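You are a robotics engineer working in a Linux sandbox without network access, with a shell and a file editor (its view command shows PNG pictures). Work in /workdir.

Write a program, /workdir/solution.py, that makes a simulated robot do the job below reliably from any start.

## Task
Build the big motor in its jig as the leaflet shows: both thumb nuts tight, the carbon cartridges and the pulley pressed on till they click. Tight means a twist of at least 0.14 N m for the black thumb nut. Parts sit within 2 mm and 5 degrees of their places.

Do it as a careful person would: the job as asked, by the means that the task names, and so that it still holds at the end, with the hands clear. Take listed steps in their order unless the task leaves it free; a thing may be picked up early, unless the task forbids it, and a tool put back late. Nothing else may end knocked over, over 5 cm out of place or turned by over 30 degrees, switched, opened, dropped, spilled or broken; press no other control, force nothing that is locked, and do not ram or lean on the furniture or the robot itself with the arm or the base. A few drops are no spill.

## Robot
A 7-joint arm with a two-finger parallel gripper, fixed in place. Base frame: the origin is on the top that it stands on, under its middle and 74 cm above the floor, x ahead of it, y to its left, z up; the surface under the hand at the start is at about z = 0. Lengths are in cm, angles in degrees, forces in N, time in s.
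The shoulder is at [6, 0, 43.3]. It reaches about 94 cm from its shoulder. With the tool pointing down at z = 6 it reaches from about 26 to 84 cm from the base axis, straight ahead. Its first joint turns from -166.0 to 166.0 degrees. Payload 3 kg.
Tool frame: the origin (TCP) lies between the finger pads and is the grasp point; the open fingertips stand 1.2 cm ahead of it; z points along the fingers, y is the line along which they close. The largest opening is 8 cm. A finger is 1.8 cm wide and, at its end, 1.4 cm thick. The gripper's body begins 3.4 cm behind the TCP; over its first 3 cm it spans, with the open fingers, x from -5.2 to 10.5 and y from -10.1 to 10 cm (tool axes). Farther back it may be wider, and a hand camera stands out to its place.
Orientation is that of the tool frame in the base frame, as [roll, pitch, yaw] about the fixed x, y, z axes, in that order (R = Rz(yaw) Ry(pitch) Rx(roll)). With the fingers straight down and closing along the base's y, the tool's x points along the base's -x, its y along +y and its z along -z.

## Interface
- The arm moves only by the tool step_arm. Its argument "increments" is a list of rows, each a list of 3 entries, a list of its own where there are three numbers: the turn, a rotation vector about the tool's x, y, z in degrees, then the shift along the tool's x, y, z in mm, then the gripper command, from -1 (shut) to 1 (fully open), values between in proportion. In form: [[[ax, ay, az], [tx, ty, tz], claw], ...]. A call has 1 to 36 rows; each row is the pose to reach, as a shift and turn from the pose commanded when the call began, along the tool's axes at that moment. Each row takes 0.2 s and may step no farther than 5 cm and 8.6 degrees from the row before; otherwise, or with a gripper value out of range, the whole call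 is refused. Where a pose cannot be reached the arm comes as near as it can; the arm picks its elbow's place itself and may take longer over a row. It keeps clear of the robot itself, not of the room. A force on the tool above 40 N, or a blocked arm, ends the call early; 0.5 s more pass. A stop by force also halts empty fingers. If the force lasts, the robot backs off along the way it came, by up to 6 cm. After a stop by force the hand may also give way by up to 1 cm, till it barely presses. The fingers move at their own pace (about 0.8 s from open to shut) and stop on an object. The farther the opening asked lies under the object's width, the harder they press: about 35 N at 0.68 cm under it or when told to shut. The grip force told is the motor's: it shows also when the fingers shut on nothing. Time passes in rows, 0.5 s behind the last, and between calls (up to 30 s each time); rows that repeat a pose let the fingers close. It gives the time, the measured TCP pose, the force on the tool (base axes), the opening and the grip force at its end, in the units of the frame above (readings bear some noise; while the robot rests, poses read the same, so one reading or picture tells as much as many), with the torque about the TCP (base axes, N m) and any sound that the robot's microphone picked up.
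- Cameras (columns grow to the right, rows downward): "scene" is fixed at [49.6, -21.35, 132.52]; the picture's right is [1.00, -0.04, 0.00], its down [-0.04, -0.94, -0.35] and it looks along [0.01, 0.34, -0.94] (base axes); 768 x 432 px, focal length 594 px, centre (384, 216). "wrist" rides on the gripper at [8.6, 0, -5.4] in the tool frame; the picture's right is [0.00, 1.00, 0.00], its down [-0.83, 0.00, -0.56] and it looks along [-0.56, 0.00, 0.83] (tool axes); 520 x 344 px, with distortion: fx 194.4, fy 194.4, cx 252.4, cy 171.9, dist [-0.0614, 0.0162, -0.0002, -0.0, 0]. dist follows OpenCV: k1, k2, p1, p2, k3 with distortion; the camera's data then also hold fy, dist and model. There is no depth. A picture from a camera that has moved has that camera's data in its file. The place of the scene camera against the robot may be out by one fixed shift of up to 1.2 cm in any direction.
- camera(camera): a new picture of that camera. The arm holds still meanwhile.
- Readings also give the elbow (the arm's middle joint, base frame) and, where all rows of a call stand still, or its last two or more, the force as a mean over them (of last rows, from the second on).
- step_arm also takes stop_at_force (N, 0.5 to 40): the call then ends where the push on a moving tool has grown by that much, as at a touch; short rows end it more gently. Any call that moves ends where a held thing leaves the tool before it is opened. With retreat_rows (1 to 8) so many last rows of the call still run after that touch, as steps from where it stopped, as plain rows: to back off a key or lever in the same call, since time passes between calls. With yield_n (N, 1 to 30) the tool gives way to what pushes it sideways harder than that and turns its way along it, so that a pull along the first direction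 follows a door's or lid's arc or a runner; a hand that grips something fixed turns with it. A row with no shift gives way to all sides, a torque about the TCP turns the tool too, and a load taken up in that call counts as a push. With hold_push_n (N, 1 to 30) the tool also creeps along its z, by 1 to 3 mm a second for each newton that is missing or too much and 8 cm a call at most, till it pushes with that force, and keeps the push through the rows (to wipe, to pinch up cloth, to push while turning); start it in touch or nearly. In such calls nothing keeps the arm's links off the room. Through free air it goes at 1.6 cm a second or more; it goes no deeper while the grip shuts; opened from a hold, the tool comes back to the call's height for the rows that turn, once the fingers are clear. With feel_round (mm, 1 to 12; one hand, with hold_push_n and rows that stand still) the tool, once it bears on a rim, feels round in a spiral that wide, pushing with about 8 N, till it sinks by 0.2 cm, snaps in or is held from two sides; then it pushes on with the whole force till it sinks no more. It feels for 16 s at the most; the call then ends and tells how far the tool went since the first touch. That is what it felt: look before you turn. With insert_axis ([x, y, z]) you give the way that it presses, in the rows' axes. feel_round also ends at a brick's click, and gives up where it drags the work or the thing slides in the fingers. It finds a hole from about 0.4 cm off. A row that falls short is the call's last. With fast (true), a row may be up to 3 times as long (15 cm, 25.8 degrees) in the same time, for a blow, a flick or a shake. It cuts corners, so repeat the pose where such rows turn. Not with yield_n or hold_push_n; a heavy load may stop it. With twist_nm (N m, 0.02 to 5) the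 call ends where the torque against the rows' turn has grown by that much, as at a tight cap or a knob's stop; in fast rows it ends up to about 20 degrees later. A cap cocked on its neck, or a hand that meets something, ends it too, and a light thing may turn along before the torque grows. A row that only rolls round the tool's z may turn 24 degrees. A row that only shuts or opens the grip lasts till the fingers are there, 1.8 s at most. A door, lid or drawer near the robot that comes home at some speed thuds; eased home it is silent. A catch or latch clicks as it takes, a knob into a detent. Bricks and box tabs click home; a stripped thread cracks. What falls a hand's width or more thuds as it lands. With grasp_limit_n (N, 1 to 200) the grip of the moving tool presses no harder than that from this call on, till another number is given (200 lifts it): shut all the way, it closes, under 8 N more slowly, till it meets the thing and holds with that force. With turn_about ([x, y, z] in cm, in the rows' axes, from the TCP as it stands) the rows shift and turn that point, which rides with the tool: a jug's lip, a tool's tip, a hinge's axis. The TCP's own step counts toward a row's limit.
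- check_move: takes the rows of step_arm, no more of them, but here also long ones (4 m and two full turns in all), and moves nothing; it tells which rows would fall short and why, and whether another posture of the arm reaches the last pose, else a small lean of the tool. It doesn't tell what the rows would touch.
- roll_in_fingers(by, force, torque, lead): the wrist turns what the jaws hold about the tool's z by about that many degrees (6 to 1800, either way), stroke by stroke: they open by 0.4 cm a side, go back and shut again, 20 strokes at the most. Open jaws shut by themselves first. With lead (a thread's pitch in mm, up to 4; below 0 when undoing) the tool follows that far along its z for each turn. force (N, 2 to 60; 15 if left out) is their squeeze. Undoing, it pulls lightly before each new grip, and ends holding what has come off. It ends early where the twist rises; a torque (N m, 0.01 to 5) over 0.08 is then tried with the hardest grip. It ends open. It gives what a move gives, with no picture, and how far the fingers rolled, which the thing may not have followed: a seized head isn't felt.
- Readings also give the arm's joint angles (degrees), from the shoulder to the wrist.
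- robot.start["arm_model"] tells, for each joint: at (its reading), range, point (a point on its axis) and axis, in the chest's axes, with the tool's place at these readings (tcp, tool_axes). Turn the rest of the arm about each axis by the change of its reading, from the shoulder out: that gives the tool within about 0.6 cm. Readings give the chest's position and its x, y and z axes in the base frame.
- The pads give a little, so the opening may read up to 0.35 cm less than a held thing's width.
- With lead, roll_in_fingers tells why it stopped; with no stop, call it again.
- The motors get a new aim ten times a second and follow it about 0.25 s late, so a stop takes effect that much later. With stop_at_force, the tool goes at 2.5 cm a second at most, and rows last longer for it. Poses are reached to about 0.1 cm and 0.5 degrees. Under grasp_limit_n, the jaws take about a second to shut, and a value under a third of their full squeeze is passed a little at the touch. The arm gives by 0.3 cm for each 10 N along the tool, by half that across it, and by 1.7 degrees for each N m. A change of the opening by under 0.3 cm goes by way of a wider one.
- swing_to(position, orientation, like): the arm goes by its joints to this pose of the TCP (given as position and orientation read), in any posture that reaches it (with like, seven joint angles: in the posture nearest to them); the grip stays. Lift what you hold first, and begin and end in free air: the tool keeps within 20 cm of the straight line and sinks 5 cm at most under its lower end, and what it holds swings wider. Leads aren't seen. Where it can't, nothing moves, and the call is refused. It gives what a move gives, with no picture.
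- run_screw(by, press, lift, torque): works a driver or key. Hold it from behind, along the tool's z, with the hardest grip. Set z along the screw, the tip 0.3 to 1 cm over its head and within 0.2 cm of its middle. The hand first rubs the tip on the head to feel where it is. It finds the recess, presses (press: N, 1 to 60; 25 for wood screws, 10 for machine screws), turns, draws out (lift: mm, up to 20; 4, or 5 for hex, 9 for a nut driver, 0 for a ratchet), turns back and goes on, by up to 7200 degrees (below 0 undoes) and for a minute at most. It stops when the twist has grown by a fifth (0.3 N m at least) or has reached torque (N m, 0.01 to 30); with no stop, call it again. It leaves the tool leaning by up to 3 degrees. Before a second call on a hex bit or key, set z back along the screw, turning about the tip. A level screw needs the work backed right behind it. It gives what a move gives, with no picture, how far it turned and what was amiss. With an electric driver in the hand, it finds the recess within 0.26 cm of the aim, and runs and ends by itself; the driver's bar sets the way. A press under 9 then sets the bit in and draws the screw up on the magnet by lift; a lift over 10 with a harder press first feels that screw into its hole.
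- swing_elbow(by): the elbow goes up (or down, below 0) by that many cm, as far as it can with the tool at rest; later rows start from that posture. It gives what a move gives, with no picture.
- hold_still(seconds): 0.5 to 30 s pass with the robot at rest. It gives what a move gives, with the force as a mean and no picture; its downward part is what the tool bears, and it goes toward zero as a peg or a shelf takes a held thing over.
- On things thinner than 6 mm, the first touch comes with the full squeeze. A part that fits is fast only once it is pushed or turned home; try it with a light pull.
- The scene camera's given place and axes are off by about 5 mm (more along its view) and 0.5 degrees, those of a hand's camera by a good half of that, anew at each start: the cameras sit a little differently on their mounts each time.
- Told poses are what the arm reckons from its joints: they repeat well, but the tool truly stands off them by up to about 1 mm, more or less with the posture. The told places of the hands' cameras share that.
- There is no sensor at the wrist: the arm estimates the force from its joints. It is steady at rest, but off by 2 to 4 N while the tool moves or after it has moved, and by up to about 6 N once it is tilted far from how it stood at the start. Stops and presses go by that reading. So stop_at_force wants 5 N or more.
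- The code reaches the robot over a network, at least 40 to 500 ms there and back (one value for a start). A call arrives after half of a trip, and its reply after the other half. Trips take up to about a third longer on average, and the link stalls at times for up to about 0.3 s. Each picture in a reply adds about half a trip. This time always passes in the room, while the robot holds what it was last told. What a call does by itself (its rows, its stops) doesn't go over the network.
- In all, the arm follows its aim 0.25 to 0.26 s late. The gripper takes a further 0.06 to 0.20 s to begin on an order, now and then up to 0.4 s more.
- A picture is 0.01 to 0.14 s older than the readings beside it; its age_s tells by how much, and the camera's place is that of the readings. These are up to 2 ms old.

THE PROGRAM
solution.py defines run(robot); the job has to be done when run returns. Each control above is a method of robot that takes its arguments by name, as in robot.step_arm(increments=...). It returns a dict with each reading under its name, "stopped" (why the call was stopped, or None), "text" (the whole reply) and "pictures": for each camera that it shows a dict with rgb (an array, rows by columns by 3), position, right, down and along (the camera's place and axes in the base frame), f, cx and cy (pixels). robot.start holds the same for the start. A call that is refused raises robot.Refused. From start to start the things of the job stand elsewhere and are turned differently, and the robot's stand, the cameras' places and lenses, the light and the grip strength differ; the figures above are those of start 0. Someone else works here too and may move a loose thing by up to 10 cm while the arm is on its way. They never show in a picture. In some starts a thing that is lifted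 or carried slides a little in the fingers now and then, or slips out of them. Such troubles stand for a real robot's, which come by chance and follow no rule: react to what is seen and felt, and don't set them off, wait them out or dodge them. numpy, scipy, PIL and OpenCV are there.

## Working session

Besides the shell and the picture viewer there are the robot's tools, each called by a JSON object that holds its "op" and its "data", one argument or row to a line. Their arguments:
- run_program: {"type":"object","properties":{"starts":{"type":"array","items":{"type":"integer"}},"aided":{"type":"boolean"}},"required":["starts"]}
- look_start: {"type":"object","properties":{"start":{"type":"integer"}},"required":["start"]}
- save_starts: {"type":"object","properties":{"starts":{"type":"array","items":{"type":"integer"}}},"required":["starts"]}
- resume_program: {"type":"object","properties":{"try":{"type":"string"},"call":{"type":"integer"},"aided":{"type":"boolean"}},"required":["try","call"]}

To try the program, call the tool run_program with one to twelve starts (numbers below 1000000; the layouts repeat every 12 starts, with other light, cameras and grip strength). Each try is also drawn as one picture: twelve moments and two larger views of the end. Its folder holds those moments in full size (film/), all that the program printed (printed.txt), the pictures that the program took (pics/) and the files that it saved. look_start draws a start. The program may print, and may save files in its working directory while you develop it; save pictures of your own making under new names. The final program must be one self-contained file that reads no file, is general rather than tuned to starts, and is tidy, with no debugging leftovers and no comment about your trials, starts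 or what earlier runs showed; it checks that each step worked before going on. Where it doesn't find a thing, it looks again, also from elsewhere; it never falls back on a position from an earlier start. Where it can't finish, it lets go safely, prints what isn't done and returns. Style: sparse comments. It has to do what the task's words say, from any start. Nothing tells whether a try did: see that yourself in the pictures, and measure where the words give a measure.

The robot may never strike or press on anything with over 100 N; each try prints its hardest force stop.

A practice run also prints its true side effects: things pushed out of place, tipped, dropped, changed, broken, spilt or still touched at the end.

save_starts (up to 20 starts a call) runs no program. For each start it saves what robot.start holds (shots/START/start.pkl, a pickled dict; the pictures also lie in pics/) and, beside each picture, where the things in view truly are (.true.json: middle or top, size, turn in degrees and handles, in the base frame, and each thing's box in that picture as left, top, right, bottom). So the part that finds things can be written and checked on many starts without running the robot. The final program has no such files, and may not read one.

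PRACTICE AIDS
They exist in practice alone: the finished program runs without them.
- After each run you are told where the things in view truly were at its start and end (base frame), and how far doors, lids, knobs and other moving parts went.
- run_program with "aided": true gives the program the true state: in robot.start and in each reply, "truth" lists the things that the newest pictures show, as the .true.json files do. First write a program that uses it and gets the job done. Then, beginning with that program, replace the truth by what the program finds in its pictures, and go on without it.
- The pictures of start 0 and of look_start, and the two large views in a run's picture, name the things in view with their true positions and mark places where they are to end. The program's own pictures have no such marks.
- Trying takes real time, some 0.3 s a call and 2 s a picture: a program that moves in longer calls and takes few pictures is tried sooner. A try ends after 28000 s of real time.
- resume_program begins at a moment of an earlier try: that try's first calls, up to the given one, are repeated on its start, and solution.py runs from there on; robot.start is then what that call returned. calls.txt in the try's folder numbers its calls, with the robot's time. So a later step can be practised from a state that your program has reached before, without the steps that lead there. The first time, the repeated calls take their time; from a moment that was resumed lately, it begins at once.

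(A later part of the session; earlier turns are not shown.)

```bash
cd /workdir; cat src/c_view.py src/d_room.py src/e_find.py
```

```text
# ---------------------------------------------------------------- pictures and model fitting

class View:
    """A wrist picture. `mount` corrects the told camera pose; `tool` and `width` tell where the hand was."""

    def __init__(self, picture, tool, width, mount):
        axes = np.column_stack([picture[k] for k in ("right", "down", "along")])
        self.told = Pose(picture["position"], Rotation.from_matrix(axes).as_matrix())
        self.tool, self.width, self.mount = tool, width, mount
        self.focal = np.array([picture["f"], picture.get("fy", picture["f"])])
        self.centre = np.array([picture["cx"], picture["cy"]]) - .5
        self.dist = np.array(picture.get("dist", np.zeros(5)), float)
        self.rgb = picture["rgb"].astype(np.float32)
        self.smooth = cv2.GaussianBlur(self.rgb, (0, 0), .6)
        self.size = np.array(self.rgb.shape[1::-1])

    @property
    def camera(self):
        return self.told @ self.mount

    def project(self, P, camera=None):
        Q = (camera or self.camera).local(P)
        x, y = Q[..., 0] / np.maximum(Q[..., 2], .1), Q[..., 1] / np.maximum(Q[..., 2], .1)
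        k1, k2, p1, p2, k3 = self.dist
        r2 = np.minimum(x * x + y * y, 4)
        gain = 1 + r2 * (k1 + r2 * (k2 + r2 * k3))
        return np.stack([x * gain + 2 * p1 * x * y + p2 * (r2 + 2 * x * x),
                         y * gain + 2 * p2 * x * y + p1 * (r2 + 2 * y * y)], -1) * self.focal + self.centre

    def rays(self, every):
        """The line of sight of every so many pixels."""
        uv = np.mgrid[:self.size[1]:every, :self.size[0]:every][::-1].reshape(2, -1).T + (every - 1) / 2
        flat = cv2.undistortPoints(((uv - self.centre) / self.focal)[:, None], np.eye(3), self.dist)[:, 0]
        return unit(lifted(flat, 1)) @ self.camera.R.T

    def spread(self, flags, every):
        """Flags for the rays as a picture."""
        flags = flags.reshape(-(-self.size[::-1] // every))
        return flags.repeat(every, 0).repeat(every, 1)[:self.size[1], :self.size[0]]

    def scale(self, point):
        return self.focal[0] / norm(self.camera.p - point)

    def shows(self, P, margin=.25, border=4):
        uv = self.project(P)
        seen = ((uv > border) & (uv < self.size - 1 - border)).all(1) & (self.camera.local(P)[:, 2] > 1)
        Q, eye = self.tool.local(P), self.tool.local(self.camera.p)
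        seen &= ~PALM.hides(Q, eye, .3)
        for side in (1, -1):
            shift = Y * self.width / 2
            for piece in FINGER:
                seen &= ~piece.hides(Q * (1, side, 1) - shift, eye * (1, side, 1) - shift, margin)
        return seen


def sample(image, uv):
    flat = np.asarray(uv, np.float32).reshape(-1, 2)
    padded = np.vstack([flat, np.zeros((-len(flat) % 1024, 2), np.float32)]).reshape(-1, 1024, 2)
    if not len(flat):
        return np.zeros(uv.shape[:-1] + image.shape[2:], np.float32)
    out = cv2.remap(image, padded, None, cv2.INTER_LINEAR, borderMode=cv2.BORDER_REPLICATE)
    return out.reshape((-1,) + image.shape[2:])[:len(flat)].reshape(uv.shape[:-1] + image.shape[2:])


def seen_edges(view, shape, pose, others=(), spacing=2.5, margin=.25):
    """Edge points of a shape that the view shows: in the shape's frame, in pixels, and their normals."""
    eye = view.camera.p
    P, T = shape.edges(pose.local(eye), max(.12, spacing / view.scale(pose(shape.middle))))
    W = pose(P)
    keep = view.shows(W, margin)
    for other in others:
        keep[keep] = ~other.shape.hides(other.pose.local(W[keep]), other.pose.local(eye), .02)
    P, T, W = P[keep], T[keep], W[keep]
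    uv = view.project(W)
    along = unit(view.project(pose(P + .02 * T)) - uv)
    return P, uv, along[:, ::-1] * (1, -1)


def find_edges(view, uv, normal, reach):
    """Offset along each normal to the likeliest step in the picture, and how clear that step is."""
    s = np.arange(-reach - 1.5, reach + 1.51, .5)
    line = uv[:, None] + s[:, None] * normal[:, None]
    along = normal[:, None, ::-1] * (1, -1)
    colour = sum(sample(view.smooth, line + k * along) for k in (-.8, 0, .8)) / 3
    step = np.linalg.norm(colour[:, 2:] - colour[:, :-2], axis=2)
    step /= 12 + .25 * colour.mean((1, 2))[:, None]
    s, left, mid, right = s[2:-2], step[:, :-2], step[:, 1:-1], step[:, 2:]
    merit = np.where((mid >= left) & (mid > right), mid ** .7, 0) * np.exp(-.5 * (s / (.6 * reach)) ** 2)
    k, rows = merit.argmax(1), np.arange(len(uv))
    a, b, c = left[rows, k], mid[rows, k], right[rows, k]
    offset = s[k] + .25 * np.clip((a - c) / np.minimum(a - 2 * b + c, -1e-6), -1, 1)
    return offset, np.where(merit[rows, k] > 0, np.clip((b - .06) / .3, 0, 1), 0)


def nudged(pose, x, pivot, axes=np.eye(3)):
    """The pose after a shift x[:3] and a turn x[3:] about its point `pivot`, both in the given axes."""
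    return pose.turned(axes @ x[3:], pose(pivot)).moved(axes @ x[:3])


def leverage(view, W, normal, centre, axes=np.eye(3)):
    """Pixels that each edge point moves across its edge, per cm of shift and per degree of turn about the centre."""
    uv = view.project(W)
    push = np.column_stack([np.sum((view.project(W + .01 * k) - uv) * normal, 1) / .01 for k in np.eye(3)])
    return np.hstack([push @ axes, np.radians(np.cross(W - centre, push) @ axes)])


class Tracing:
    """The edges of a shape in one view, followed while its pose is corrected."""

    def __init__(self, view, shape, pose, others=(), margin=.25):
        self.view = view
        self.points, _, self.normal = seen_edges(view, shape, pose, others, margin=margin)

    def match(self, pose, reach):
        uv = self.view.project(pose(self.points))
        offset, self.clearness = find_edges(self.view, uv, self.normal, reach)
        self.found = uv + offset[:, None] * self.normal

    def misses(self, pose):
        return np.sum((self.found - self.view.project(pose(self.points))) * self.normal, 1)

    def weights(self, misses, reach):
        return self.clearness / (1 + (misses / max(.45, reach / 3)) ** 2) ** 2


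def refine(shape, pose, views, spread, axes=np.eye(3), others=lambda view: (), reaches=(3, 2, 1.5, 1.5), prior=None,
           margin=.25):
    """Fit the shape's edges to the views. `spread` is how far the pose may be off the prior, in cm and degrees."""
    prior, stiffness, traced = prior or pose, np.diag(1 / np.square(spread)), None
    for reach in reaches:
        if traced is None or traced.gap(pose)[0] > .15 or traced.gap(pose)[1] > 3:
            traced, tracings = pose, [Tracing(k, shape, pose, others(k), margin) for k in views]
        for k in tracings:
            k.match(pose, reach)
        J = np.vstack([leverage(k.view, pose(k.points), k.normal, pose(shape.middle), axes) for k in tracings])
        for _ in range(3):
            misses = [k.misses(pose) for k in tracings]
            weights = np.concatenate([k.weights(m, reach) for k, m in zip(tracings, misses)])
            off = np.r_[(pose(shape.middle) - prior(shape.middle)) @ axes, rotvec(pose.R @ prior.R.T) @ axes]
            x = np.linalg.solve(J.T @ (J * weights[:, None]) + stiffness,
                                J.T @ (weights * np.concatenate(misses)) - stiffness @ off)
            pose = nudged(pose, x, shape.middle, axes)
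    return pose


def calibrate(views, jig, mount, others):
    """Find the jig and the camera's true seat on the hand together. `mount` is corrected in place."""
    stiffness = np.diag(1 / np.square([3, 3, .05, .05, .05, 5, .3, .3, .6, .5, .5, .5]))
    for reach in (8, 7, 6, 5, 4, 4, 3, 3, 2, 2, 1.5, 1.5):
        tracings = [Tracing(k, BELL, jig, others(k)) for k in views]
        for k in tracings:
            k.match(jig, reach)
        J = np.vstack([np.hstack([leverage(v, jig(k.points), k.normal, jig.p),
                                  -leverage(v, jig(k.points), k.normal, v.camera.p, v.told.R)])
                       for v, k in zip(views, tracings)])
        for _ in range(4):
            misses = [k.misses(jig) for k in tracings]
            weights = np.concatenate([k.weights(m, reach) for k, m in zip(tracings, misses)])
            off = np.r_[0, 0, jig.p[2], rotvec(turn_onto(Z, jig.axis))[:2], 0, mount.p, rotvec(mount.R)]
            x = np.linalg.solve(J.T @ (J * weights[:, None]) + stiffness,
                                J.T @ (weights * np.concatenate(misses)) - stiffness @ off)
            jig, moved = nudged(jig, x[:6], Z * 0), nudged(mount, x[6:], Z * 0)
            mount.p, mount.R = moved.p, moved.R
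    misses = np.concatenate(misses)
    return at(*jig.p, jig.yaw), float(np.mean(np.abs(misses) < .7))


# ---------------------------------------------------------------- what stands where

class Thing:
    def __init__(self, shape, pose, kind=None):
        self.shape, self.pose, self.kind, self.fitted = shape, pose, kind, False

    @property
    def middle(self):
        return self.pose(self.shape.middle)


class Room:
    def __init__(self):
        self.jig, self.parts, self.fixed, self.held, self.solids = None, [], [], None, [(STAND, Pose())]

    def set_jig(self, jig):
        self.jig = jig
        self.fixed = [Thing(BELL, jig)] + [Thing(shape, jig @ pose) for shape, pose in FIXTURES]
        self.solids = [(STAND, Pose()), (LEAFLET, jig)]

    def things(self, *without):
        return [k for k in self.fixed + self.parts if k is not self.held and k not in without]

    def floor(self, P, margin=0.):
        """Height of the board or the table under these points."""
        if self.jig is None:
            return np.full(np.shape(P)[:-1], BOARD_TOP)
        inside = BOARD.distance(self.jig.local(P) * (1, 1, 0)) < margin
        return self.jig.p[2] + BOARD_TOP * inside

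    def has_room_for(self, new):
        """Whether a part could be there without reaching into something else."""
        P = new.pose(new.shape.cloud)
        return all(k.shape.distance(k.pose.local(P)).min() > -.3 for k in self.things(new)
                   if norm(k.middle - new.middle) < k.shape.radius + new.shape.radius)

    def in_the_way(self, eye, point, radius, *without):
        """The things that may hide something of a ball at this point."""
        ray, found = unit(eye - point), []
        for thing in self.things(*without):
            along = max(0., (thing.middle - point) @ ray)
            if norm(thing.middle - point - along * ray) < radius + thing.shape.radius:
                found.append(thing)
        return found


class Obstacles:
    """All that the hand could touch near a place, for quick tests."""
    RIMS = {k: k.rims(.7) for k in (BOARD, STAND, LEAFLET)}

    def __init__(self, room, near, reach=20., without=(), extra=()):
        self.room = room
        clouds = [k.pose(k.shape.cloud) for k in room.things(*without) + list(extra)]
        clouds += [pose(self.RIMS[solid]) for solid, pose in room.solids]
        edge = room.jig(self.RIMS[BOARD]) if room.jig else np.zeros((0, 3))
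        self.cloud, self.edge = (P[np.linalg.norm((P - near)[:, :2], axis=1) < reach] for P in (np.vstack(clouds), edge))

    def ground(self, tool, width):
        corners, Q = tool(np.vstack([finger_corners(width), BODY_CORNERS])), tool.local(self.edge)
        return min((corners[:, 2] - self.room.floor(corners, .1)).min(), finger_distance(Q, width), body_distance(Q))

    def gaps(self, tool, width, sweep=(Z * 0,)):
        """How far the fingers and the hand's body keep off, with the hand shifted by each of `sweep`."""
        sweep = np.array(sweep)[:, None]
        Q = tool.local(self.cloud - sweep).reshape(-1, 3)
        Q = Q[Q[:, 2] < 3]
        tips = finger_distance(Q[(np.abs(Q[:, 0]) < 3) & (Q[:, 2] > -5)], width)
        body = body_distance(Q[Q[:, 2] < -1.4])
        corners = (tool(np.vstack([finger_corners(width), BODY_CORNERS])) + sweep).reshape(-1, 3)
        return tips, min(body, *[solid.distance(pose.local(corners)).min() for solid, pose in self.room.solids])

    def room_for(self, shape, pose):
        Q = pose.local(self.cloud)
        return shape.distance(Q[np.linalg.norm(Q - shape.middle, axis=1) < shape.radius + 4]).min(initial=4.)


# ---------------------------------------------------------------- finding parts

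# A line of tints (log R/G and log B/G, against the wood's), its breadth, the span of log brightness,
# and how much it counts against a material if it looks like the ground.
MATERIALS = {
    "red": ((1., .2), (.55, .05), .15, (-2.6, .3), 1.), "blue": ((-.7, .92), (-.35, .52), .1, (-2., .4), 1.),
    "brass": ((.02, -.3), (.22, -1.5), .1, (-1.5, 1.2), .7), "copper": ((.18, -.12), (.36, -.3), .08, (-1.2, .7), .7),
    "black": ((-.24, .35), (.05, -.05), .08, (-3., -.7), 1.), "white": ((-.19, .28), (-.1, .14), .04, (-.6, 1.), .7),
    "steel": ((-.23, .37), (-.1, .14), .04, (-.9, 1.4), .6), "mirror": ((-.25, .36), (0, 0), .05, (-1.5, 1.4), .1),
    "race": ((-.2, .33), (.3, .27), .08, (-1.2, 1.2), .7), "seal": ((.08, .28), (.6, .27), .08, (-1.3, .5), 1.),
    "mixed": ((-.25, .33), (.3, -.2), .1, (-2., -.3), .5)}
CHANNEL = {name: k for k, name in enumerate(MATERIALS)}
CLUTTER, SHOWN, EDGES, SLANTS = *range(len(MATERIALS), len(MATERIALS) + 3), 8
TABLE_TINT = np.array([-.27, .32])


def tints(rgb):
    level = np.log(rgb + 3)
    return level[..., ::2] - level[..., 1:2], level[..., 1]


def likeness(tint, a, b, breadth):
    a, run = np.float32(a), np.float32(b) - np.float32(a)
    u, v = tint[..., 0] - a[0], tint[..., 1] - a[1]
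    share = np.clip((u * run[0] + v * run[1]) / max(run @ run, 1e-6), 0, 1)
    return np.exp(((u - share * run[0]) ** 2 + (v - share * run[1]) ** 2) / (-2 * breadth ** 2))


def between(x, low, high, soft=.2):
    return np.clip(np.minimum(x - low, high - x) / soft + 1, 0, 1)


def outline(view, P):
    """The convex outline of those points that lie before the camera."""
    Q = view.camera.local(P)
    P = P[(Q[:, 2] > .5) & (np.hypot(Q[:, 0], Q[:, 1]) < 4 * Q[:, 2])]
    mask = np.zeros(view.size[::-1], np.uint8)
    if len(P) > 2:
        cv2.fillConvexPoly(mask, cv2.convexHull(np.round(view.project(P)).astype(np.int32)), 1)
    return mask > 0


def dots(view, P, radius):
    """Where balls round these points show."""
    mask, Q = np.zeros(view.size[::-1], np.uint8), view.camera.local(P)
    ahead = Q[:, 2] > .4 * np.hypot(Q[:, 0], Q[:, 1]) + .5
    sizes = np.round(2 * radius * view.focal[0] / Q[ahead, 2] + 2).astype(int)
    uv = np.round(view.project(P[ahead])).astype(np.int32)
    for size in np.unique(sizes):
        cv2.polylines(mask, np.repeat(uv[sizes == size, None], 2, 1), False, 1, int(size))
    return mask > 0


class Clues:
    """What each pixel of a view says for a material, for clutter and for an edge of each slant."""

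    def __init__(self, view, room):
        self.view = view
        tint, level = tints(view.smooth)
        tint = tint - room.wood
        rays = view.rays(2)
        eye = room.jig.local(view.camera.p)
        rays = rays @ room.jig.R
        spot = eye + rays * ((eye[2] - BOARD_TOP) / np.maximum(-rays[:, 2:], .05))
        on_board = view.spread(BOARD.distance(spot * (1, 1, 0)) < 0, 2)
        off_limits = (LEAFLET.hides(spot, eye, .3) | STAND.hides(room.jig(spot), view.camera.p, .3)
                      | (WORKSPACE.distance(spot) > 0) | ~view.shows(view.camera.p + 30 * rays @ room.jig.R.T, .2, -9))
        ground = np.where(on_board, likeness(tint, (0, 0), (0, 0), .05), likeness(tint, TABLE_TINT, TABLE_TINT, .035))
        self.hidden = view.spread(off_limits, 2) | dots(view, room.jig(BOARD_RIMS), .15)
        self.hidden[[0, -1]] = self.hidden[:, [0, -1]] = True
        weight = cv2.resize(ground * ~self.hidden + 1e-4, None, fx=.125, fy=.125, interpolation=cv2.INTER_AREA)
        coarse = cv2.resize(level, weight.shape[::-1], interpolation=cv2.INTER_AREA)
        light = cv2.GaussianBlur(weight * coarse, (0, 0), 4) / cv2.GaussianBlur(weight, (0, 0), 4)
        level = level - cv2.resize(light, level.shape[::-1])
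        ground = np.minimum(1.3 * ground, 1) * between(level, -.45, .45, .25)
        layers = [(1 - ground) * (1.5 * likeness(tint, a, b, breadth) * between(level, *span) - .5) - doubt * ground
                  for a, b, breadth, span, doubt in MATERIALS.values()]
        self.layers = (100 * np.stack(layers + [1 - ground, np.ones_like(ground)] + self.steps(view))).astype(np.int8)
        self.cover([])

    @staticmethod
    def steps(view):
        gx, gy = (cv2.Sobel(view.smooth, -1, *k, scale=1 / 8) for k in ((1, 0), (0, 1)))
        xx, xy, yy = (gx * gx).sum(2), (gx * gy).sum(2), (gy * gy).sum(2)
        floor, layers = 12 + .25 * cv2.blur(view.smooth.mean(2), (5, 5)), []
        for a in np.arange(SLANTS) * np.pi / SLANTS:
            c, s = float(np.cos(a)), float(np.sin(a))
            across = np.maximum(c * c * xx + 2 * c * s * xy + s * s * yy, 0)
            step = np.sqrt(across) * (across / (xx + yy + 1e-3)) ** 2 / floor
            layers.append(np.clip(cv2.dilate(step, CROSS) / .12 - .7, -.6, 1))
        return layers

    def cover(self, things):
        """Leave out of account what these things explain."""
        self.open = self.layers * ~self.hidden
        for thing in things:
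            self.explain(thing)

    def explain(self, thing):
        self.open[:, dots(self.view, thing.pose(thing.shape.points), .28)] = 0

    def read(self, channels, uv):
        height, width = self.hidden.shape
        u, v = (np.clip(uv[..., k] + .5, 0, n - 1).astype(np.int32) for k, n in enumerate((width, height)))
        return self.open.take((channels * height + v) * width + u)

    def marks(self, kind, poses):
        """Stencil points of a part in these poses, with their channels and weights and the pose each belongs to."""
        found = [stencil_for(kind, pose, self.view.camera.p) for pose in poses]
        P, T, channels, weights = (np.concatenate(k) for k in zip(*found))
        uv = self.view.project(P)
        along = self.view.project(P + .02 * T) - uv
        slant = np.round(np.arctan2(-along[:, 0], along[:, 1]) * SLANTS / np.pi).astype(int) % SLANTS
        channels = (channels + slant * (channels == EDGES)).astype(np.int32)
        return P, uv, channels, weights, np.cumsum([0] + [len(k[0]) for k in found[:-1]])

    def slide(self, kind, poses, shifts):
        """Evidence for each pose at each of the level shifts."""
        P, uv, channels, weights, firsts = self.marks(kind, poses)
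        slopes = np.stack([self.view.project(P + k) - self.view.project(P - k) for k in (X, Y)]).reshape(2, -1) / 2
        spots = (shifts[:, :2].astype(np.float32) @ slopes.astype(np.float32)).reshape(len(shifts), -1, 2)
        return np.add.reduceat(self.read(channels, spots + uv.astype(np.float32)) * (weights / 100), firsts, 1)

    def weigh(self, kind, pose):
        """The evidence for a part, the most that this view could give, and the most if nothing were hidden."""
        _, uv, channels, weights, _ = self.marks(kind, [pose])
        most = weights.clip(0)
        return np.array([self.read(channels, uv) @ weights / 100, self.read(SHOWN, uv) @ most / 100, most.sum()])


CROSS = cv2.getStructuringElement(cv2.MORPH_CROSS, (3, 3))
BOARD_RIMS = Convex(BOARD.corners.clip((-99, -99, 0))).rims(.2)


@functools.cache
def stencil(shape, azimuth, tilt, distance):
    """Points on the faces, on the edges and just outside a shape as seen from one side."""
    eye = shape.middle + distance * rot(Z * azimuth) @ rot(Y * tilt) @ Z
    facing = np.sum(shape.normals * unit(eye - shape.points), 1)
    faces = np.flatnonzero(facing > .15)
    area = shape.areas[faces] * facing[faces]
    faces = faces[np.searchsorted(np.cumsum(area), (np.arange(60) + .5) / 60 * area.sum())]
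    faces = faces[~shape.hides(shape.points[faces] + .05 * shape.normals[faces], eye)]
    step = max(.2, shape.radius / 9)
    P, T = shape.edges(eye, step)
    ray = unit(P - eye)
    length = step * np.linalg.norm(np.cross(T, ray), axis=1)
    beside = np.stack([P + k * unit(np.cross(T, ray)) for k in (.4, -.4)])
    behind = (beside + 2 * shape.radius * unit(beside - eye)).reshape(-1, 3)
    clear = ~shape.hides(behind, eye).reshape(2, -1)
    points = np.vstack([shape.points[faces], P, beside[clear]])
    tangents = np.vstack([np.tile(X, (len(faces), 1)), T, np.tile(X, (clear.sum(), 1))])
    channels = np.r_[[CHANNEL[k] for k in shape.materials[faces]], [EDGES] * len(P), [CLUTTER] * clear.sum()]
    weights = np.r_[[area.sum() / 60] * len(faces), length * np.where(clear.any(0), .45, .2),
                    -.2 * np.tile(length, (2, 1))[clear]]
    return points, tangents, channels.astype(int), weights.astype(np.float32)


def stencil_for(kind, pose, eye):
    x, y, z = pose.local(eye) - kind.shape.middle
    azimuth, tilt = math.degrees(math.atan2(y, x)), math.degrees(math.atan2(math.hypot(x, y), z))
    if kind.turns:
        key = 15 * round(azimuth / 15), 12 * round(tilt / 12)
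    else:
        key, pose = (0, 6 * round(tilt / 6)), pose @ at(yaw=azimuth)
    points, tangents, channels, weights = stencil(kind.shape, *key, 12 if math.hypot(x, y, z) < 18 else 26)
    return pose(points), tangents @ pose.R.T, channels, weights


class Finder:
    """Explains a set of views by the parts that stand or lie about."""
    TILE = 4.

    def __init__(self, room, views):
        self.room, self.clues = room, [Clues(view, room) for view in views]
        self.cover()

    def cover(self, *without):
        for k in self.clues:
            k.cover(self.room.things(*without))

    def nearest(self, point, count=4):
        seeing = [k for k in self.clues if k.view.shows(point[None], -.5)[0] and norm(k.view.camera.p - point) < 48]
        return sorted(seeing, key=lambda k: norm(k.view.camera.p - point))[:count]

    def judge(self, thing):
        """Notes the evidence for a thing, which share of the possible that is, and how much of it was in view."""
        evidence, possible, whole = sum((k.weigh(thing.kind, thing.pose) for k in self.nearest(thing.middle)),
                                        np.zeros(3))
        views = max(1, len(self.nearest(thing.middle)))
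        thing.evidence, thing.quality = evidence / views, evidence / max(possible, .3 * whole, 1e-3)
        thing.seen = possible / max(whole, 1e-3) * views
        return thing

    def polish(self, thing, free=False):
        views = [k.view for k in self.nearest(thing.middle)]
        if views:
            spread = [.5, .5, .3, 8, 8, 10] if free else [.5, .5, .04, .2, .2, 10]
            others = lambda view: self.room.in_the_way(view.camera.p, thing.middle, thing.shape.radius, thing)
            thing.pose = refine(thing.shape, thing.pose, views, spread, others=others, reaches=(3, 2, 1.5, 1.5))
        return self.judge(thing)

    def spots(self):
        """Middles of the tiles in which something unexplained shows."""
        low, high = WORKSPACE.corners.min(0), WORKSPACE.corners.max(0)
        grid = np.mgrid[low[0]:high[0]:.4, low[1]:high[1]:.4].reshape(2, -1).T
        P = self.room.jig(lifted(grid, 0))
        P[:, 2], busy = self.room.floor(P), np.zeros(len(P), bool)
        for height in (.6, 2.2, 5.):
            clutter, shown = np.zeros((2, len(P)))
            for k in self.clues:
                near = np.linalg.norm(P - k.view.camera.p, axis=1) < 42
                near &= k.view.camera.local(P)[:, 2] > 6
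                uv = k.view.project(P[near] + Z * height)
                clutter[near] += k.read(CLUTTER, uv)
                shown[near] += k.read(SHOWN, uv)
            busy |= (shown >= 100 * min(2, len(self.clues))) & (clutter > .72 * shown)
        tiles, counts = np.unique(np.round(grid[busy] / self.TILE), axis=0, return_counts=True)
        return list(self.room.jig(lifted(tiles[counts > 1] * self.TILE, 0)))

    def guesses(self, spot, kind, rests, reach=TILE / 2 + .7):
        """The likeliest place of a part near this spot, for each way that it may rest."""
        clues = self.nearest(spot + Z * (self.room.floor(spot) + 1), 3)
        step = .25 if kind.shape.radius < 2 else .35
        shifts = lifted(np.mgrid[-reach:reach + .01:step, -reach:reach + .01:step].reshape(2, -1).T, 0)
        floors, found = self.room.floor(spot + shifts, .3), []
        for rest, floor in itertools.product(rests if clues else [], np.unique(floors)):
            span = 360 // kind.turns if kind.turns and abs(rest[2, 2]) > .99 else 360 * (abs(rest[2, 2]) < .99)
            yaws = np.arange(0, span or 1, 15 if kind.shape.radius < 3 else 9)
            poses = [kind.resting(rot(Z * yaw) @ rest, spot[:2], floor) for yaw in yaws]
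            level = shifts[floors == floor]
            evidence = sum(k.slide(kind, poses, level) for k in clues)
            best = np.unravel_index(evidence.argmax(), evidence.shape)
            found.append(self.judge(Thing(kind.shape, poses[best[1]].moved(level[best[0]]), kind)))
        return found

    def likely(self, spot, kind):
        """Whether enough of the part's main colour shows near this spot."""
        reach = self.TILE / 2 + kind.shape.radius / 2
        P = spot + lifted(np.mgrid[-reach:reach:.3, -reach:reach:.3].reshape(2, -1).T, self.room.floor(spot) + 1)
        areas = [(k.read(CHANNEL[kind.colour], k.view.project(P)) > 30).sum() * .09 for k in self.nearest(P.mean(0), 3)]
        return max(areas, default=0) > .25 * kind.shape.radius

    def accept(self, guesses, least):
        """Take the guesses that explain most, one by one, as long as each still adds something."""
        taken, guesses = [], [k for k in guesses if k.quality > least - .15]
        polished = set()
        while guesses:
            best = max(guesses, key=lambda k: k.evidence)
            if best not in polished:
                polished.add(self.polish(best))
                continue
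            guesses.remove(best)
            if best.quality > least and best.seen > .8 and self.room.has_room_for(best):
                taken.append(best)
                self.room.parts.append(best)
                for k in self.clues:
                    k.explain(best)
                guesses = [self.judge(k) if norm(k.middle - best.middle) < 15 else k for k in guesses]
                guesses = [k for k in guesses if k.quality > least - .15]
        return taken

    def search(self):
        pegs = [Thing(BEARING.shape, self.room.jig @ at(*xy, PEG_SHOULDER), BEARING) for xy in PEGS]
        taken = self.accept([self.judge(k) for k in pegs], .3)
        for lying, least in ((False, .5), (True, .22)):
            taken += self.accept([guess for spot in self.spots() for kind in KIT if self.likely(spot, kind)
                                  for guess in self.guesses(spot, kind, [k for k in kind.rests
                                                                         if lying or abs(k[2, 2]) > .99])], least)
        return taken
```

```bash
cd /workdir; cat src/f_arm.py src/g_plan.py
```

```text
# ---------------------------------------------------------------- the arm

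DOWN = np.diag([-1., 1., -1.])
CEILING = 14.8


def pointing(yaw, pitch=0.):
    """Tool axes, fingers down. The camera looks toward `yaw`; a positive pitch raises the camera's side."""
    return rot(Z * yaw) @ DOWN @ rot(Y * pitch)


def floats(v):
    return [float(k) for k in v]


class Trouble(Exception):
    pass


class Kinematics:
    REST = np.array([0., 10., 0., 110., 0., 60., -45.])
    ELBOW = (30., 170.)

    def __init__(self, start):
        model, chest = start["arm_model"], np.array(start["chest position"])
        self.zero, self.range = np.array(model["at"]), np.array(model["range"])
        self.points, self.axes = np.array(model["point"]) + chest, unit(model["axis"])
        self.tool = Pose(model["tcp"] + chest, Rotation.from_euler("xyz", start["orientation"], True).as_matrix())
        self.shoulder, self.solved = self.points[1], {}
        self.longest, self.shortest = (norm(self.forward(np.r_[self.REST[:3], k, self.REST[4:]])[1][5] - self.shoulder)
                                       for k in self.ELBOW)
        wrist = self.tool.local(self.points[5])
        self.wrist_back, self.wrist_side = -wrist[2], norm(wrist[:2])

    def forward(self, q):
        R, p, points, axes = np.eye(3), np.zeros(3), np.zeros((7, 3)), np.zeros((7, 3))
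        for k in range(7):
            points[k], axes[k] = R @ self.points[k] + p, R @ self.axes[k]
            turn = rot(axes[k] * (q[k] - self.zero[k]))
            R, p = turn @ R, points[k] + turn @ (p - points[k])
        return Pose(p, R) @ self.tool, points, axes

    def slack(self, p, axis):
        """How much farther the arm could stretch or fold with the tool at p."""
        arm = p - self.wrist_back * axis - self.shoulder
        along = np.sum(arm * axis, -1)
        span = np.hypot(along, np.sqrt(np.sum(arm * arm, -1) - along ** 2) - self.wrist_side)
        return np.minimum(self.longest - span, span - self.shortest)

    def eased(self, pose):
        """The pose, leant just enough that the arm has slack."""
        side = unit(np.cross(Z, pose.p - self.shoulder)) * (1 if norm(pose.p - self.shoulder) < 60 else -1)
        leant = (pose.turned(side * k) for k in range(0, 50, 2))
        return next((k for k in leant if self.slack(k.p, k.axis) > 0), pose)

    def polar(self, pose):
        """Azimuth and radius about the shoulder, height, lean, and the twist within the last joint's span."""
        out = pose.p - self.shoulder
        R = rot(Z * -heading(out)) @ pose.R
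        lean = turn_onto(-Z, R[:, 2])
        twist = wrap(heading(-(lean.T @ R)[:, 0]) - 45) + 45
        return np.array([heading(out), norm(out[:2]), pose.p[2], *rotvec(lean)[:2], twist])

    def from_polar(self, v):
        turn = rot(Z * v[0])
        return Pose(self.shoulder * (1, 1, 0) + turn @ (v[1], 0, v[2]), turn @ rot((*v[3:5], 0)) @ pointing(v[5]))

    def solve(self, goal, margin=6.):
        key = (*np.round(goal.p), *np.round(goal.R[:, 1:] * 25).flat)
        if key not in self.solved:
            self.solved[key] = self.descend(goal, margin) if self.slack(goal.p, goal.axis) > 0 else None
        return self.solved[key]

    def descend(self, goal, margin):
        azimuth, *_, twist = self.polar(goal)
        q, ease = self.REST + [azimuth, 0, 0, 0, 0, 0, 45 - twist], np.array([1, 1, .5, 1, 1, 1, 1])
        lo, hi = self.range[:, 0] + margin, self.range[:, 1] - margin
        lo[3], hi[3] = self.ELBOW
        for _ in range(30):
            q = np.clip(q, lo, hi)
            pose, points, axes = self.forward(q)
            error = np.r_[goal.p - pose.p, 20 * np.radians(rotvec(goal.R @ pose.R.T))]
            if norm(error) < .1:
                return q
            J = np.vstack([np.cross(axes, pose.p - points).T, 20 * axes.T]) * ease
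            for _ in range(2):
                step = J.T @ np.linalg.solve(J @ J.T + (1 + .5 * norm(error)) * np.eye(6), error)
                J = J * ~(((q <= lo) & (step < 0)) | ((q >= hi) & (step > 0)))
            step = np.degrees(step) * ease
            if np.abs(step).max() < .02:
                break
            q = q + step * min(1, 25 / np.abs(step).max())
        return None


class Arm:
    def __init__(self, robot, room):
        self.robot, self.room, self.kinematics, self.mount = robot, room, Kinematics(robot.start), Pose()
        self.read(robot.start)
        self.aim, self.opening, self.squeeze, self.in_hand = self.tool, self.width, 15., None
        self.lens = self.tool.inv() @ View(robot.start["pictures"]["wrist"], self.tool, self.width, self.mount).told

    def read(self, reply):
        self.reply = reply
        self.tool = Pose(reply["position"], Rotation.from_euler("xyz", reply["orientation"], True).as_matrix())
        self.width, self.force = reply["grip_width"], np.array(reply["wrist_force"])
        return reply

    def row(self, pose):
        step = self.aim.inv() @ pose
        return [floats(rotvec(step.R)), floats(step.p * 10), float(np.clip(self.opening / 4 - 1, -1, 1))]

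    def rows(self, poses, step=4., turn=8.):
        path, last = [], self.aim
        for pose in poses:
            far, round_ = last.gap(pose)
            rolls = far < 1e-3 and angle(last.axis, pose.axis) < .01
            n = max(1, int(np.ceil(max(far / step, round_ / (turn * (2.5 if rolls else 1))) - 1e-6)))
            path += [last.toward(pose, (k + 1) / n) for k in range(n)]
            last = pose
        return path

    def follow(self, poses, step=4., turn=8., hold=0, **options):
        """Go through the poses in rows; tells why the arm stopped short, or None."""
        path = self.rows(poses, step, turn) + [poses[-1]] * hold
        for k in range(0, len(path), 36):
            rows, begin = path[k:k + 36], self.aim
            reply = self.read(self.robot.step_arm(increments=[self.row(p) for p in rows],
                                                  grasp_limit_n=self.squeeze, **options))
            short = "out of reach" in reply["text"] and "out of reach"
            self.aim, way = rows[-1], rows[-1].p - begin.p
            if "row's line" in reply["text"] and len(poses) == 1 and norm(way) > 1e-3:
                self.aim = begin.toward(rows[-1], (self.tool.p - begin.p) @ way / (way @ way))
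            elif reply["stopped"] or short or "commanded pose" in reply["text"] or "hold_push_n" in options:
                self.aim = self.tool
            if reply["stopped"] or short:
                return reply["stopped"] or short
        return None

    def go(self, pose, **options):
        return self.follow([pose], **options)

    def shift(self, by, **options):
        return self.go(self.aim.moved(by), **options)

    def fingers(self, opening, squeeze=None):
        self.opening, self.squeeze = opening, squeeze or self.squeeze
        self.go(self.aim, hold=0 if opening else 2)

    def look(self):
        picture = self.robot.camera(camera="wrist")["pictures"]["wrist"]
        return View(picture, self.tool, self.width, self.mount)

    def overhead(self, pose, ceiling=CEILING):
        """The pose, raised until the hand and what it holds are above everything."""
        corners = [finger_corners(8), BODY_CORNERS] + ([self.in_hand(self.room.held.shape.hull)] if self.room.held else [])
        raised = pose
        for _ in range(2):
            rise = max(0., ceiling - raised(np.vstack(corners))[:, 2].min())
            raised = self.kinematics.eased(Pose(raised.p + Z * rise, pose.R))
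        return raised

    def shaft(self, low, high):
        """The way straight up between two poses, without them."""
        shares = np.arange(2, high.p[2] - low.p[2] - 1, 2) / max(high.p[2] - low.p[2], 1)
        path = [self.kinematics.eased(Pose(low.p + k * (high.p - low.p), low.R)) for k in shares]
        return path if low.gap(high)[1] > .1 else []

    def arch(self, begin, end):
        a, b = self.kinematics.polar(begin), self.kinematics.polar(end)
        sweep = np.radians(abs(b[0] - a[0])) * max(a[1], b[1])
        length, turn = np.hypot(sweep, norm(b[1:3] - a[1:3])), abs(b[0] - a[0] + b[5] - a[5]) + norm(b[3:5] - a[3:5])
        n = int(max(length / 4, turn / 7.5)) + 1
        bulge = min(max(0., 32 - (a[1] + b[1]) / 2), sweep / 2)
        return [self.kinematics.from_polar(a + s * (b - a) + np.eye(6)[1] * bulge * 4 * s * (1 - s))
                for s in np.arange(1, n + 1) / n]

    def leeway(self, path):
        middle = np.mean([k.p for k in path], 0)
        obstacles = Obstacles(self.room, middle, 20 + max(norm(k.p - middle) for k in path))
        width, held = max(self.width, self.opening), self.room.held
        gaps = [min(obstacles.ground(k, width), *obstacles.gaps(k, width)) for k in path]
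        if held:
            poses = [k @ self.in_hand for k in path]
            corners = [k(held.shape.hull) for k in poses]
            gaps = np.min([gaps, [obstacles.room_for(held.shape, k) for k in poses],
                           [(k[:, 2] - self.room.floor(k, 1)).min() for k in corners]], 0)
        return np.array(gaps)

    def route(self, goal):
        direct = [self.kinematics.eased(k) for k in self.arch(self.aim, goal)]
        if self.aim.gap(goal)[0] < 15 and self.leeway(self.rows(direct, 1, 4)).min() > 1.8:
            return direct
        for ceiling in (CEILING, CEILING + 6, CEILING + 14):
            begin, end = self.overhead(self.aim, ceiling), self.overhead(goal, ceiling)
            above = [self.overhead(k, ceiling) for k in self.arch(begin, end)]
            if self.leeway(above).min() > 1:
                break
        return (self.shaft(self.aim, begin) + [begin] * (begin.gap(self.aim)[0] > .05) + above
                + self.shaft(goal, end)[::-1] + [goal] * (end.gap(goal)[0] > 0))

    def travel(self, goal, hold=1):
        stop = self.follow(self.route(goal), step=4.8, turn=8.4, hold=hold)
        if stop or self.tool.gap(goal)[0] > .7 or self.tool.gap(goal)[1] > 3:
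            raise Trouble(f"the arm didn't get there ({stop or 'fell short'})")
        self.resync(.5)

    def resync(self, share=1.):
        """Rows count from the commanded pose, which isn't told: in free air it is near the measured one."""
        self.aim = self.aim.toward(self.tool, share)

    def vantage(self, target, distance, yaw, pitch):
        """A free and reachable pose, as near to the wish as can be, from which the camera sees the target."""
        obstacles = Obstacles(self.room, target, 45)
        changes = itertools.product((0, 20, -20, 45, -45, 70, -70, 100, -100, 140, -140, 180), (0, 12, -15, -30, -45, -60),
                                    (0, 3, 6, 10))
        for turn, tip, back in sorted(changes, key=lambda k: abs(k[0]) / 25 + abs(k[1]) / 12 + k[2] / 3):
            R = pointing(yaw + turn, pitch + tip)
            pose = Pose(target - R @ (self.lens.p + (distance + back) * self.lens.axis), R)
            if (self.kinematics.slack(pose.p, pose.axis) > 3 and obstacles.ground(pose, 8) > 2
                    and min(obstacles.gaps(pose, 8, Z * np.arange(0, 10, 2)[:, None])) > 1.5
                    and not STAND.hides(target[None], pose(self.lens.p), .5)[0]
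                    and self.kinematics.solve(pose) is not None and self.reaches(pose)):
                return pose
        return None

    def reaches(self, pose):
        path = self.arch(self.aim, self.overhead(pose))
        rows = path[::-1][::max(4, len(path) // 8)][::-1] + [pose]
        return "fall short" not in self.robot.check_move(increments=[self.row(k) for k in rows])["text"]


# ---------------------------------------------------------------- choosing grasps

class Grasp:
    """`pose` is the tool in the part's frame; `overlap` is the length of the line of contact."""

    def __init__(self, pose, hold, overlap):
        self.pose, self.hold, self.overlap = pose, hold, overlap
        self.cost = hold.cost + 3 * max(0., 1.1 - overlap) + .3 * (1.8 - min(overlap, 1.8))


@functools.cache
def grasps(kind):
    found = []
    for hold in kind.holds:
        length, along, line = norm(hold.b - hold.a), unit(hold.b - hold.a), spaced(hold.a, hold.b, .04)
        depths = [k for k in (-.4, -.3, -.2, -.1, .05, .2, .35, .5, .7, 1., 1.4, 1.9, 2.5, 3.2) if k <= length / 2 + .01]
        for closing, pitch in itertools.product([hold.closing, -hold.closing][:1 + bool(kind.turns)], range(0, 360, 6)):
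            axis = rot(closing * pitch) @ -along
            R = np.column_stack([np.cross(closing, axis), closing, axis])
            for s in depths + [length - k for k in depths]:
                pose = Pose(hold.a + s * along - .5 * axis, R)
                Q = pose.local(line)
                overlap = length * np.mean((np.abs(Q[:, 0]) < .85) & (Q[:, 2] > -.55) & (Q[:, 2] < 1.2))
                if overlap > (.27 if pitch % 180 == 0 else .45):
                    found.append(Grasp(pose, hold, overlap))
    return found


class Stance:
    """A part's pose with the hand on it: how wide the fingers open and which way the hand comes and goes."""

    def __init__(self, pose, grasp, opening, way, cost):
        self.pose, self.grasp, self.opening, self.way, self.cost = pose, grasp, opening, way, cost

    @property
    def tool(self):
        return self.pose @ self.grasp.pose


class Site:
    """The ways in which the hand could be on a part that stands in one of these poses."""
    SWEEP = np.array([.5, 1.1, 1.8, 2.7, 3.8, 5., 6.5, 8.5])[:, None]

    def __init__(self, arm, thing, poses, lean=66., twists=(-105, 195), plays=(1., .6), upward=False):
        self.arm, self.thing, self.poses = arm, thing, poses
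        self.lean, self.twists, self.plays, self.upward = lean, twists, plays, upward
        self.obstacles = Obstacles(arm.room, poses[0](thing.shape.middle), without=[thing])

    def bounds(self, choices):
        """A quick lower bound on the cost of each grasp in each pose."""
        kinematics = self.arm.kinematics
        R = np.einsum("sij,gjk->gsik", [k.R for k in self.poses], [g.pose.R for g in choices])
        p = np.stack([k([g.pose.p for g in choices]) for k in self.poses], 1)
        lean, out = np.degrees(np.arccos(np.clip(-R[..., 2, 2], -1, 1))), p - kinematics.shoulder
        twist = wrap(np.degrees(np.arctan2(R[..., 1, 1], R[..., 0, 1]) - np.arctan2(out[..., 1], out[..., 0])) - 135) + 45
        slack = np.minimum(kinematics.slack(p, R[..., 2]), kinematics.slack(p + 4 * Z, R[..., 2]))
        fine = ((lean <= self.lean) & (np.abs(R[..., 2, 1]) < .45) & (slack > .1)
                & (twist > self.twists[0]) & (twist < self.twists[1]))
        corners = p[fine][:, None] + np.einsum("nij,cj->nci", R[fine], np.vstack([finger_corners(2), BODY_CORNERS[:48]]))
        fine[fine] = (corners[..., 2] - self.arm.room.floor(corners, -1.5)).min(1) > .1
        cost = lean / 25 + (lean / 30) ** 2 + 8 * R[..., 2, 1] ** 2 + ((twist - 45) / 170) ** 2 + .4 * (1.5 - slack).clip(0)
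        return np.where(fine, cost, np.inf)

    def rate(self, pose, grasp, base):
        tool, best = pose @ grasp.pose, None
        own = grasp.pose.local(self.thing.shape.cloud)
        for extra, play in enumerate(self.plays):
            opening = min(8., grasp.hold.width + play)
            ground = self.obstacles.ground(tool, opening)
            tips, body = self.obstacles.gaps(tool, opening)
            if ground < .12 or body < .2 or body_distance(own) < .2:
                return None
            if tips < .07:
                continue
            for way in [Z] if self.upward or tool.axis[2] < -.97 else [Z, -tool.axis]:
                Q = (own - (self.SWEEP * way @ tool.R)[:, None]).reshape(-1, 3)
                swept = self.obstacles.gaps(tool, opening, self.SWEEP * way)
                near, bulk = min(tips, swept[0]), min(body, swept[1], body_distance(Q))
                cost = (base + .5 * extra + .3 * (way is not Z) + 4 * max(0., .5 - near) + 2.5 * max(0., 1 - bulk)
                        + 4 * max(0., .25 - ground))
                if near > .07 and bulk > .2 and finger_distance(Q, opening) > .1 and (not best or cost < best.cost):
                    best = Stance(pose, grasp, opening, way, cost)
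            if best and best.cost < base + .5:
                break
        return best

    def best(self, grasp, bounds, limit):
        best = None
        for k in np.argsort(bounds):
            if bounds[k] >= limit:
                break
            stance = self.rate(self.poses[k], grasp, bounds[k])
            if stance and stance.cost < limit and self.arm.kinematics.solve(stance.tool) is not None:
                best, limit = stance, stance.cost - .2
        return best


def choose(here, there, limit=25.):
    """The best grasp that works at both sites, as a pair of stances."""
    choices = grasps(here.thing.kind)
    first, second = here.bounds(choices), there.bounds(choices)
    least, best = np.array([g.cost for g in choices]) + first.min(1) + second.min(1), None
    for k in np.argsort(least):
        if least[k] >= limit:
            break
        grasp = choices[k]
        end = there.best(grasp, second[k], limit - grasp.cost - first[k].min())
        begin = end and here.best(grasp, first[k], limit - grasp.cost - end.cost)
        if begin:
            best, limit = (begin, end), .85 * (grasp.cost + begin.cost + end.cost) - .2
    return best
```

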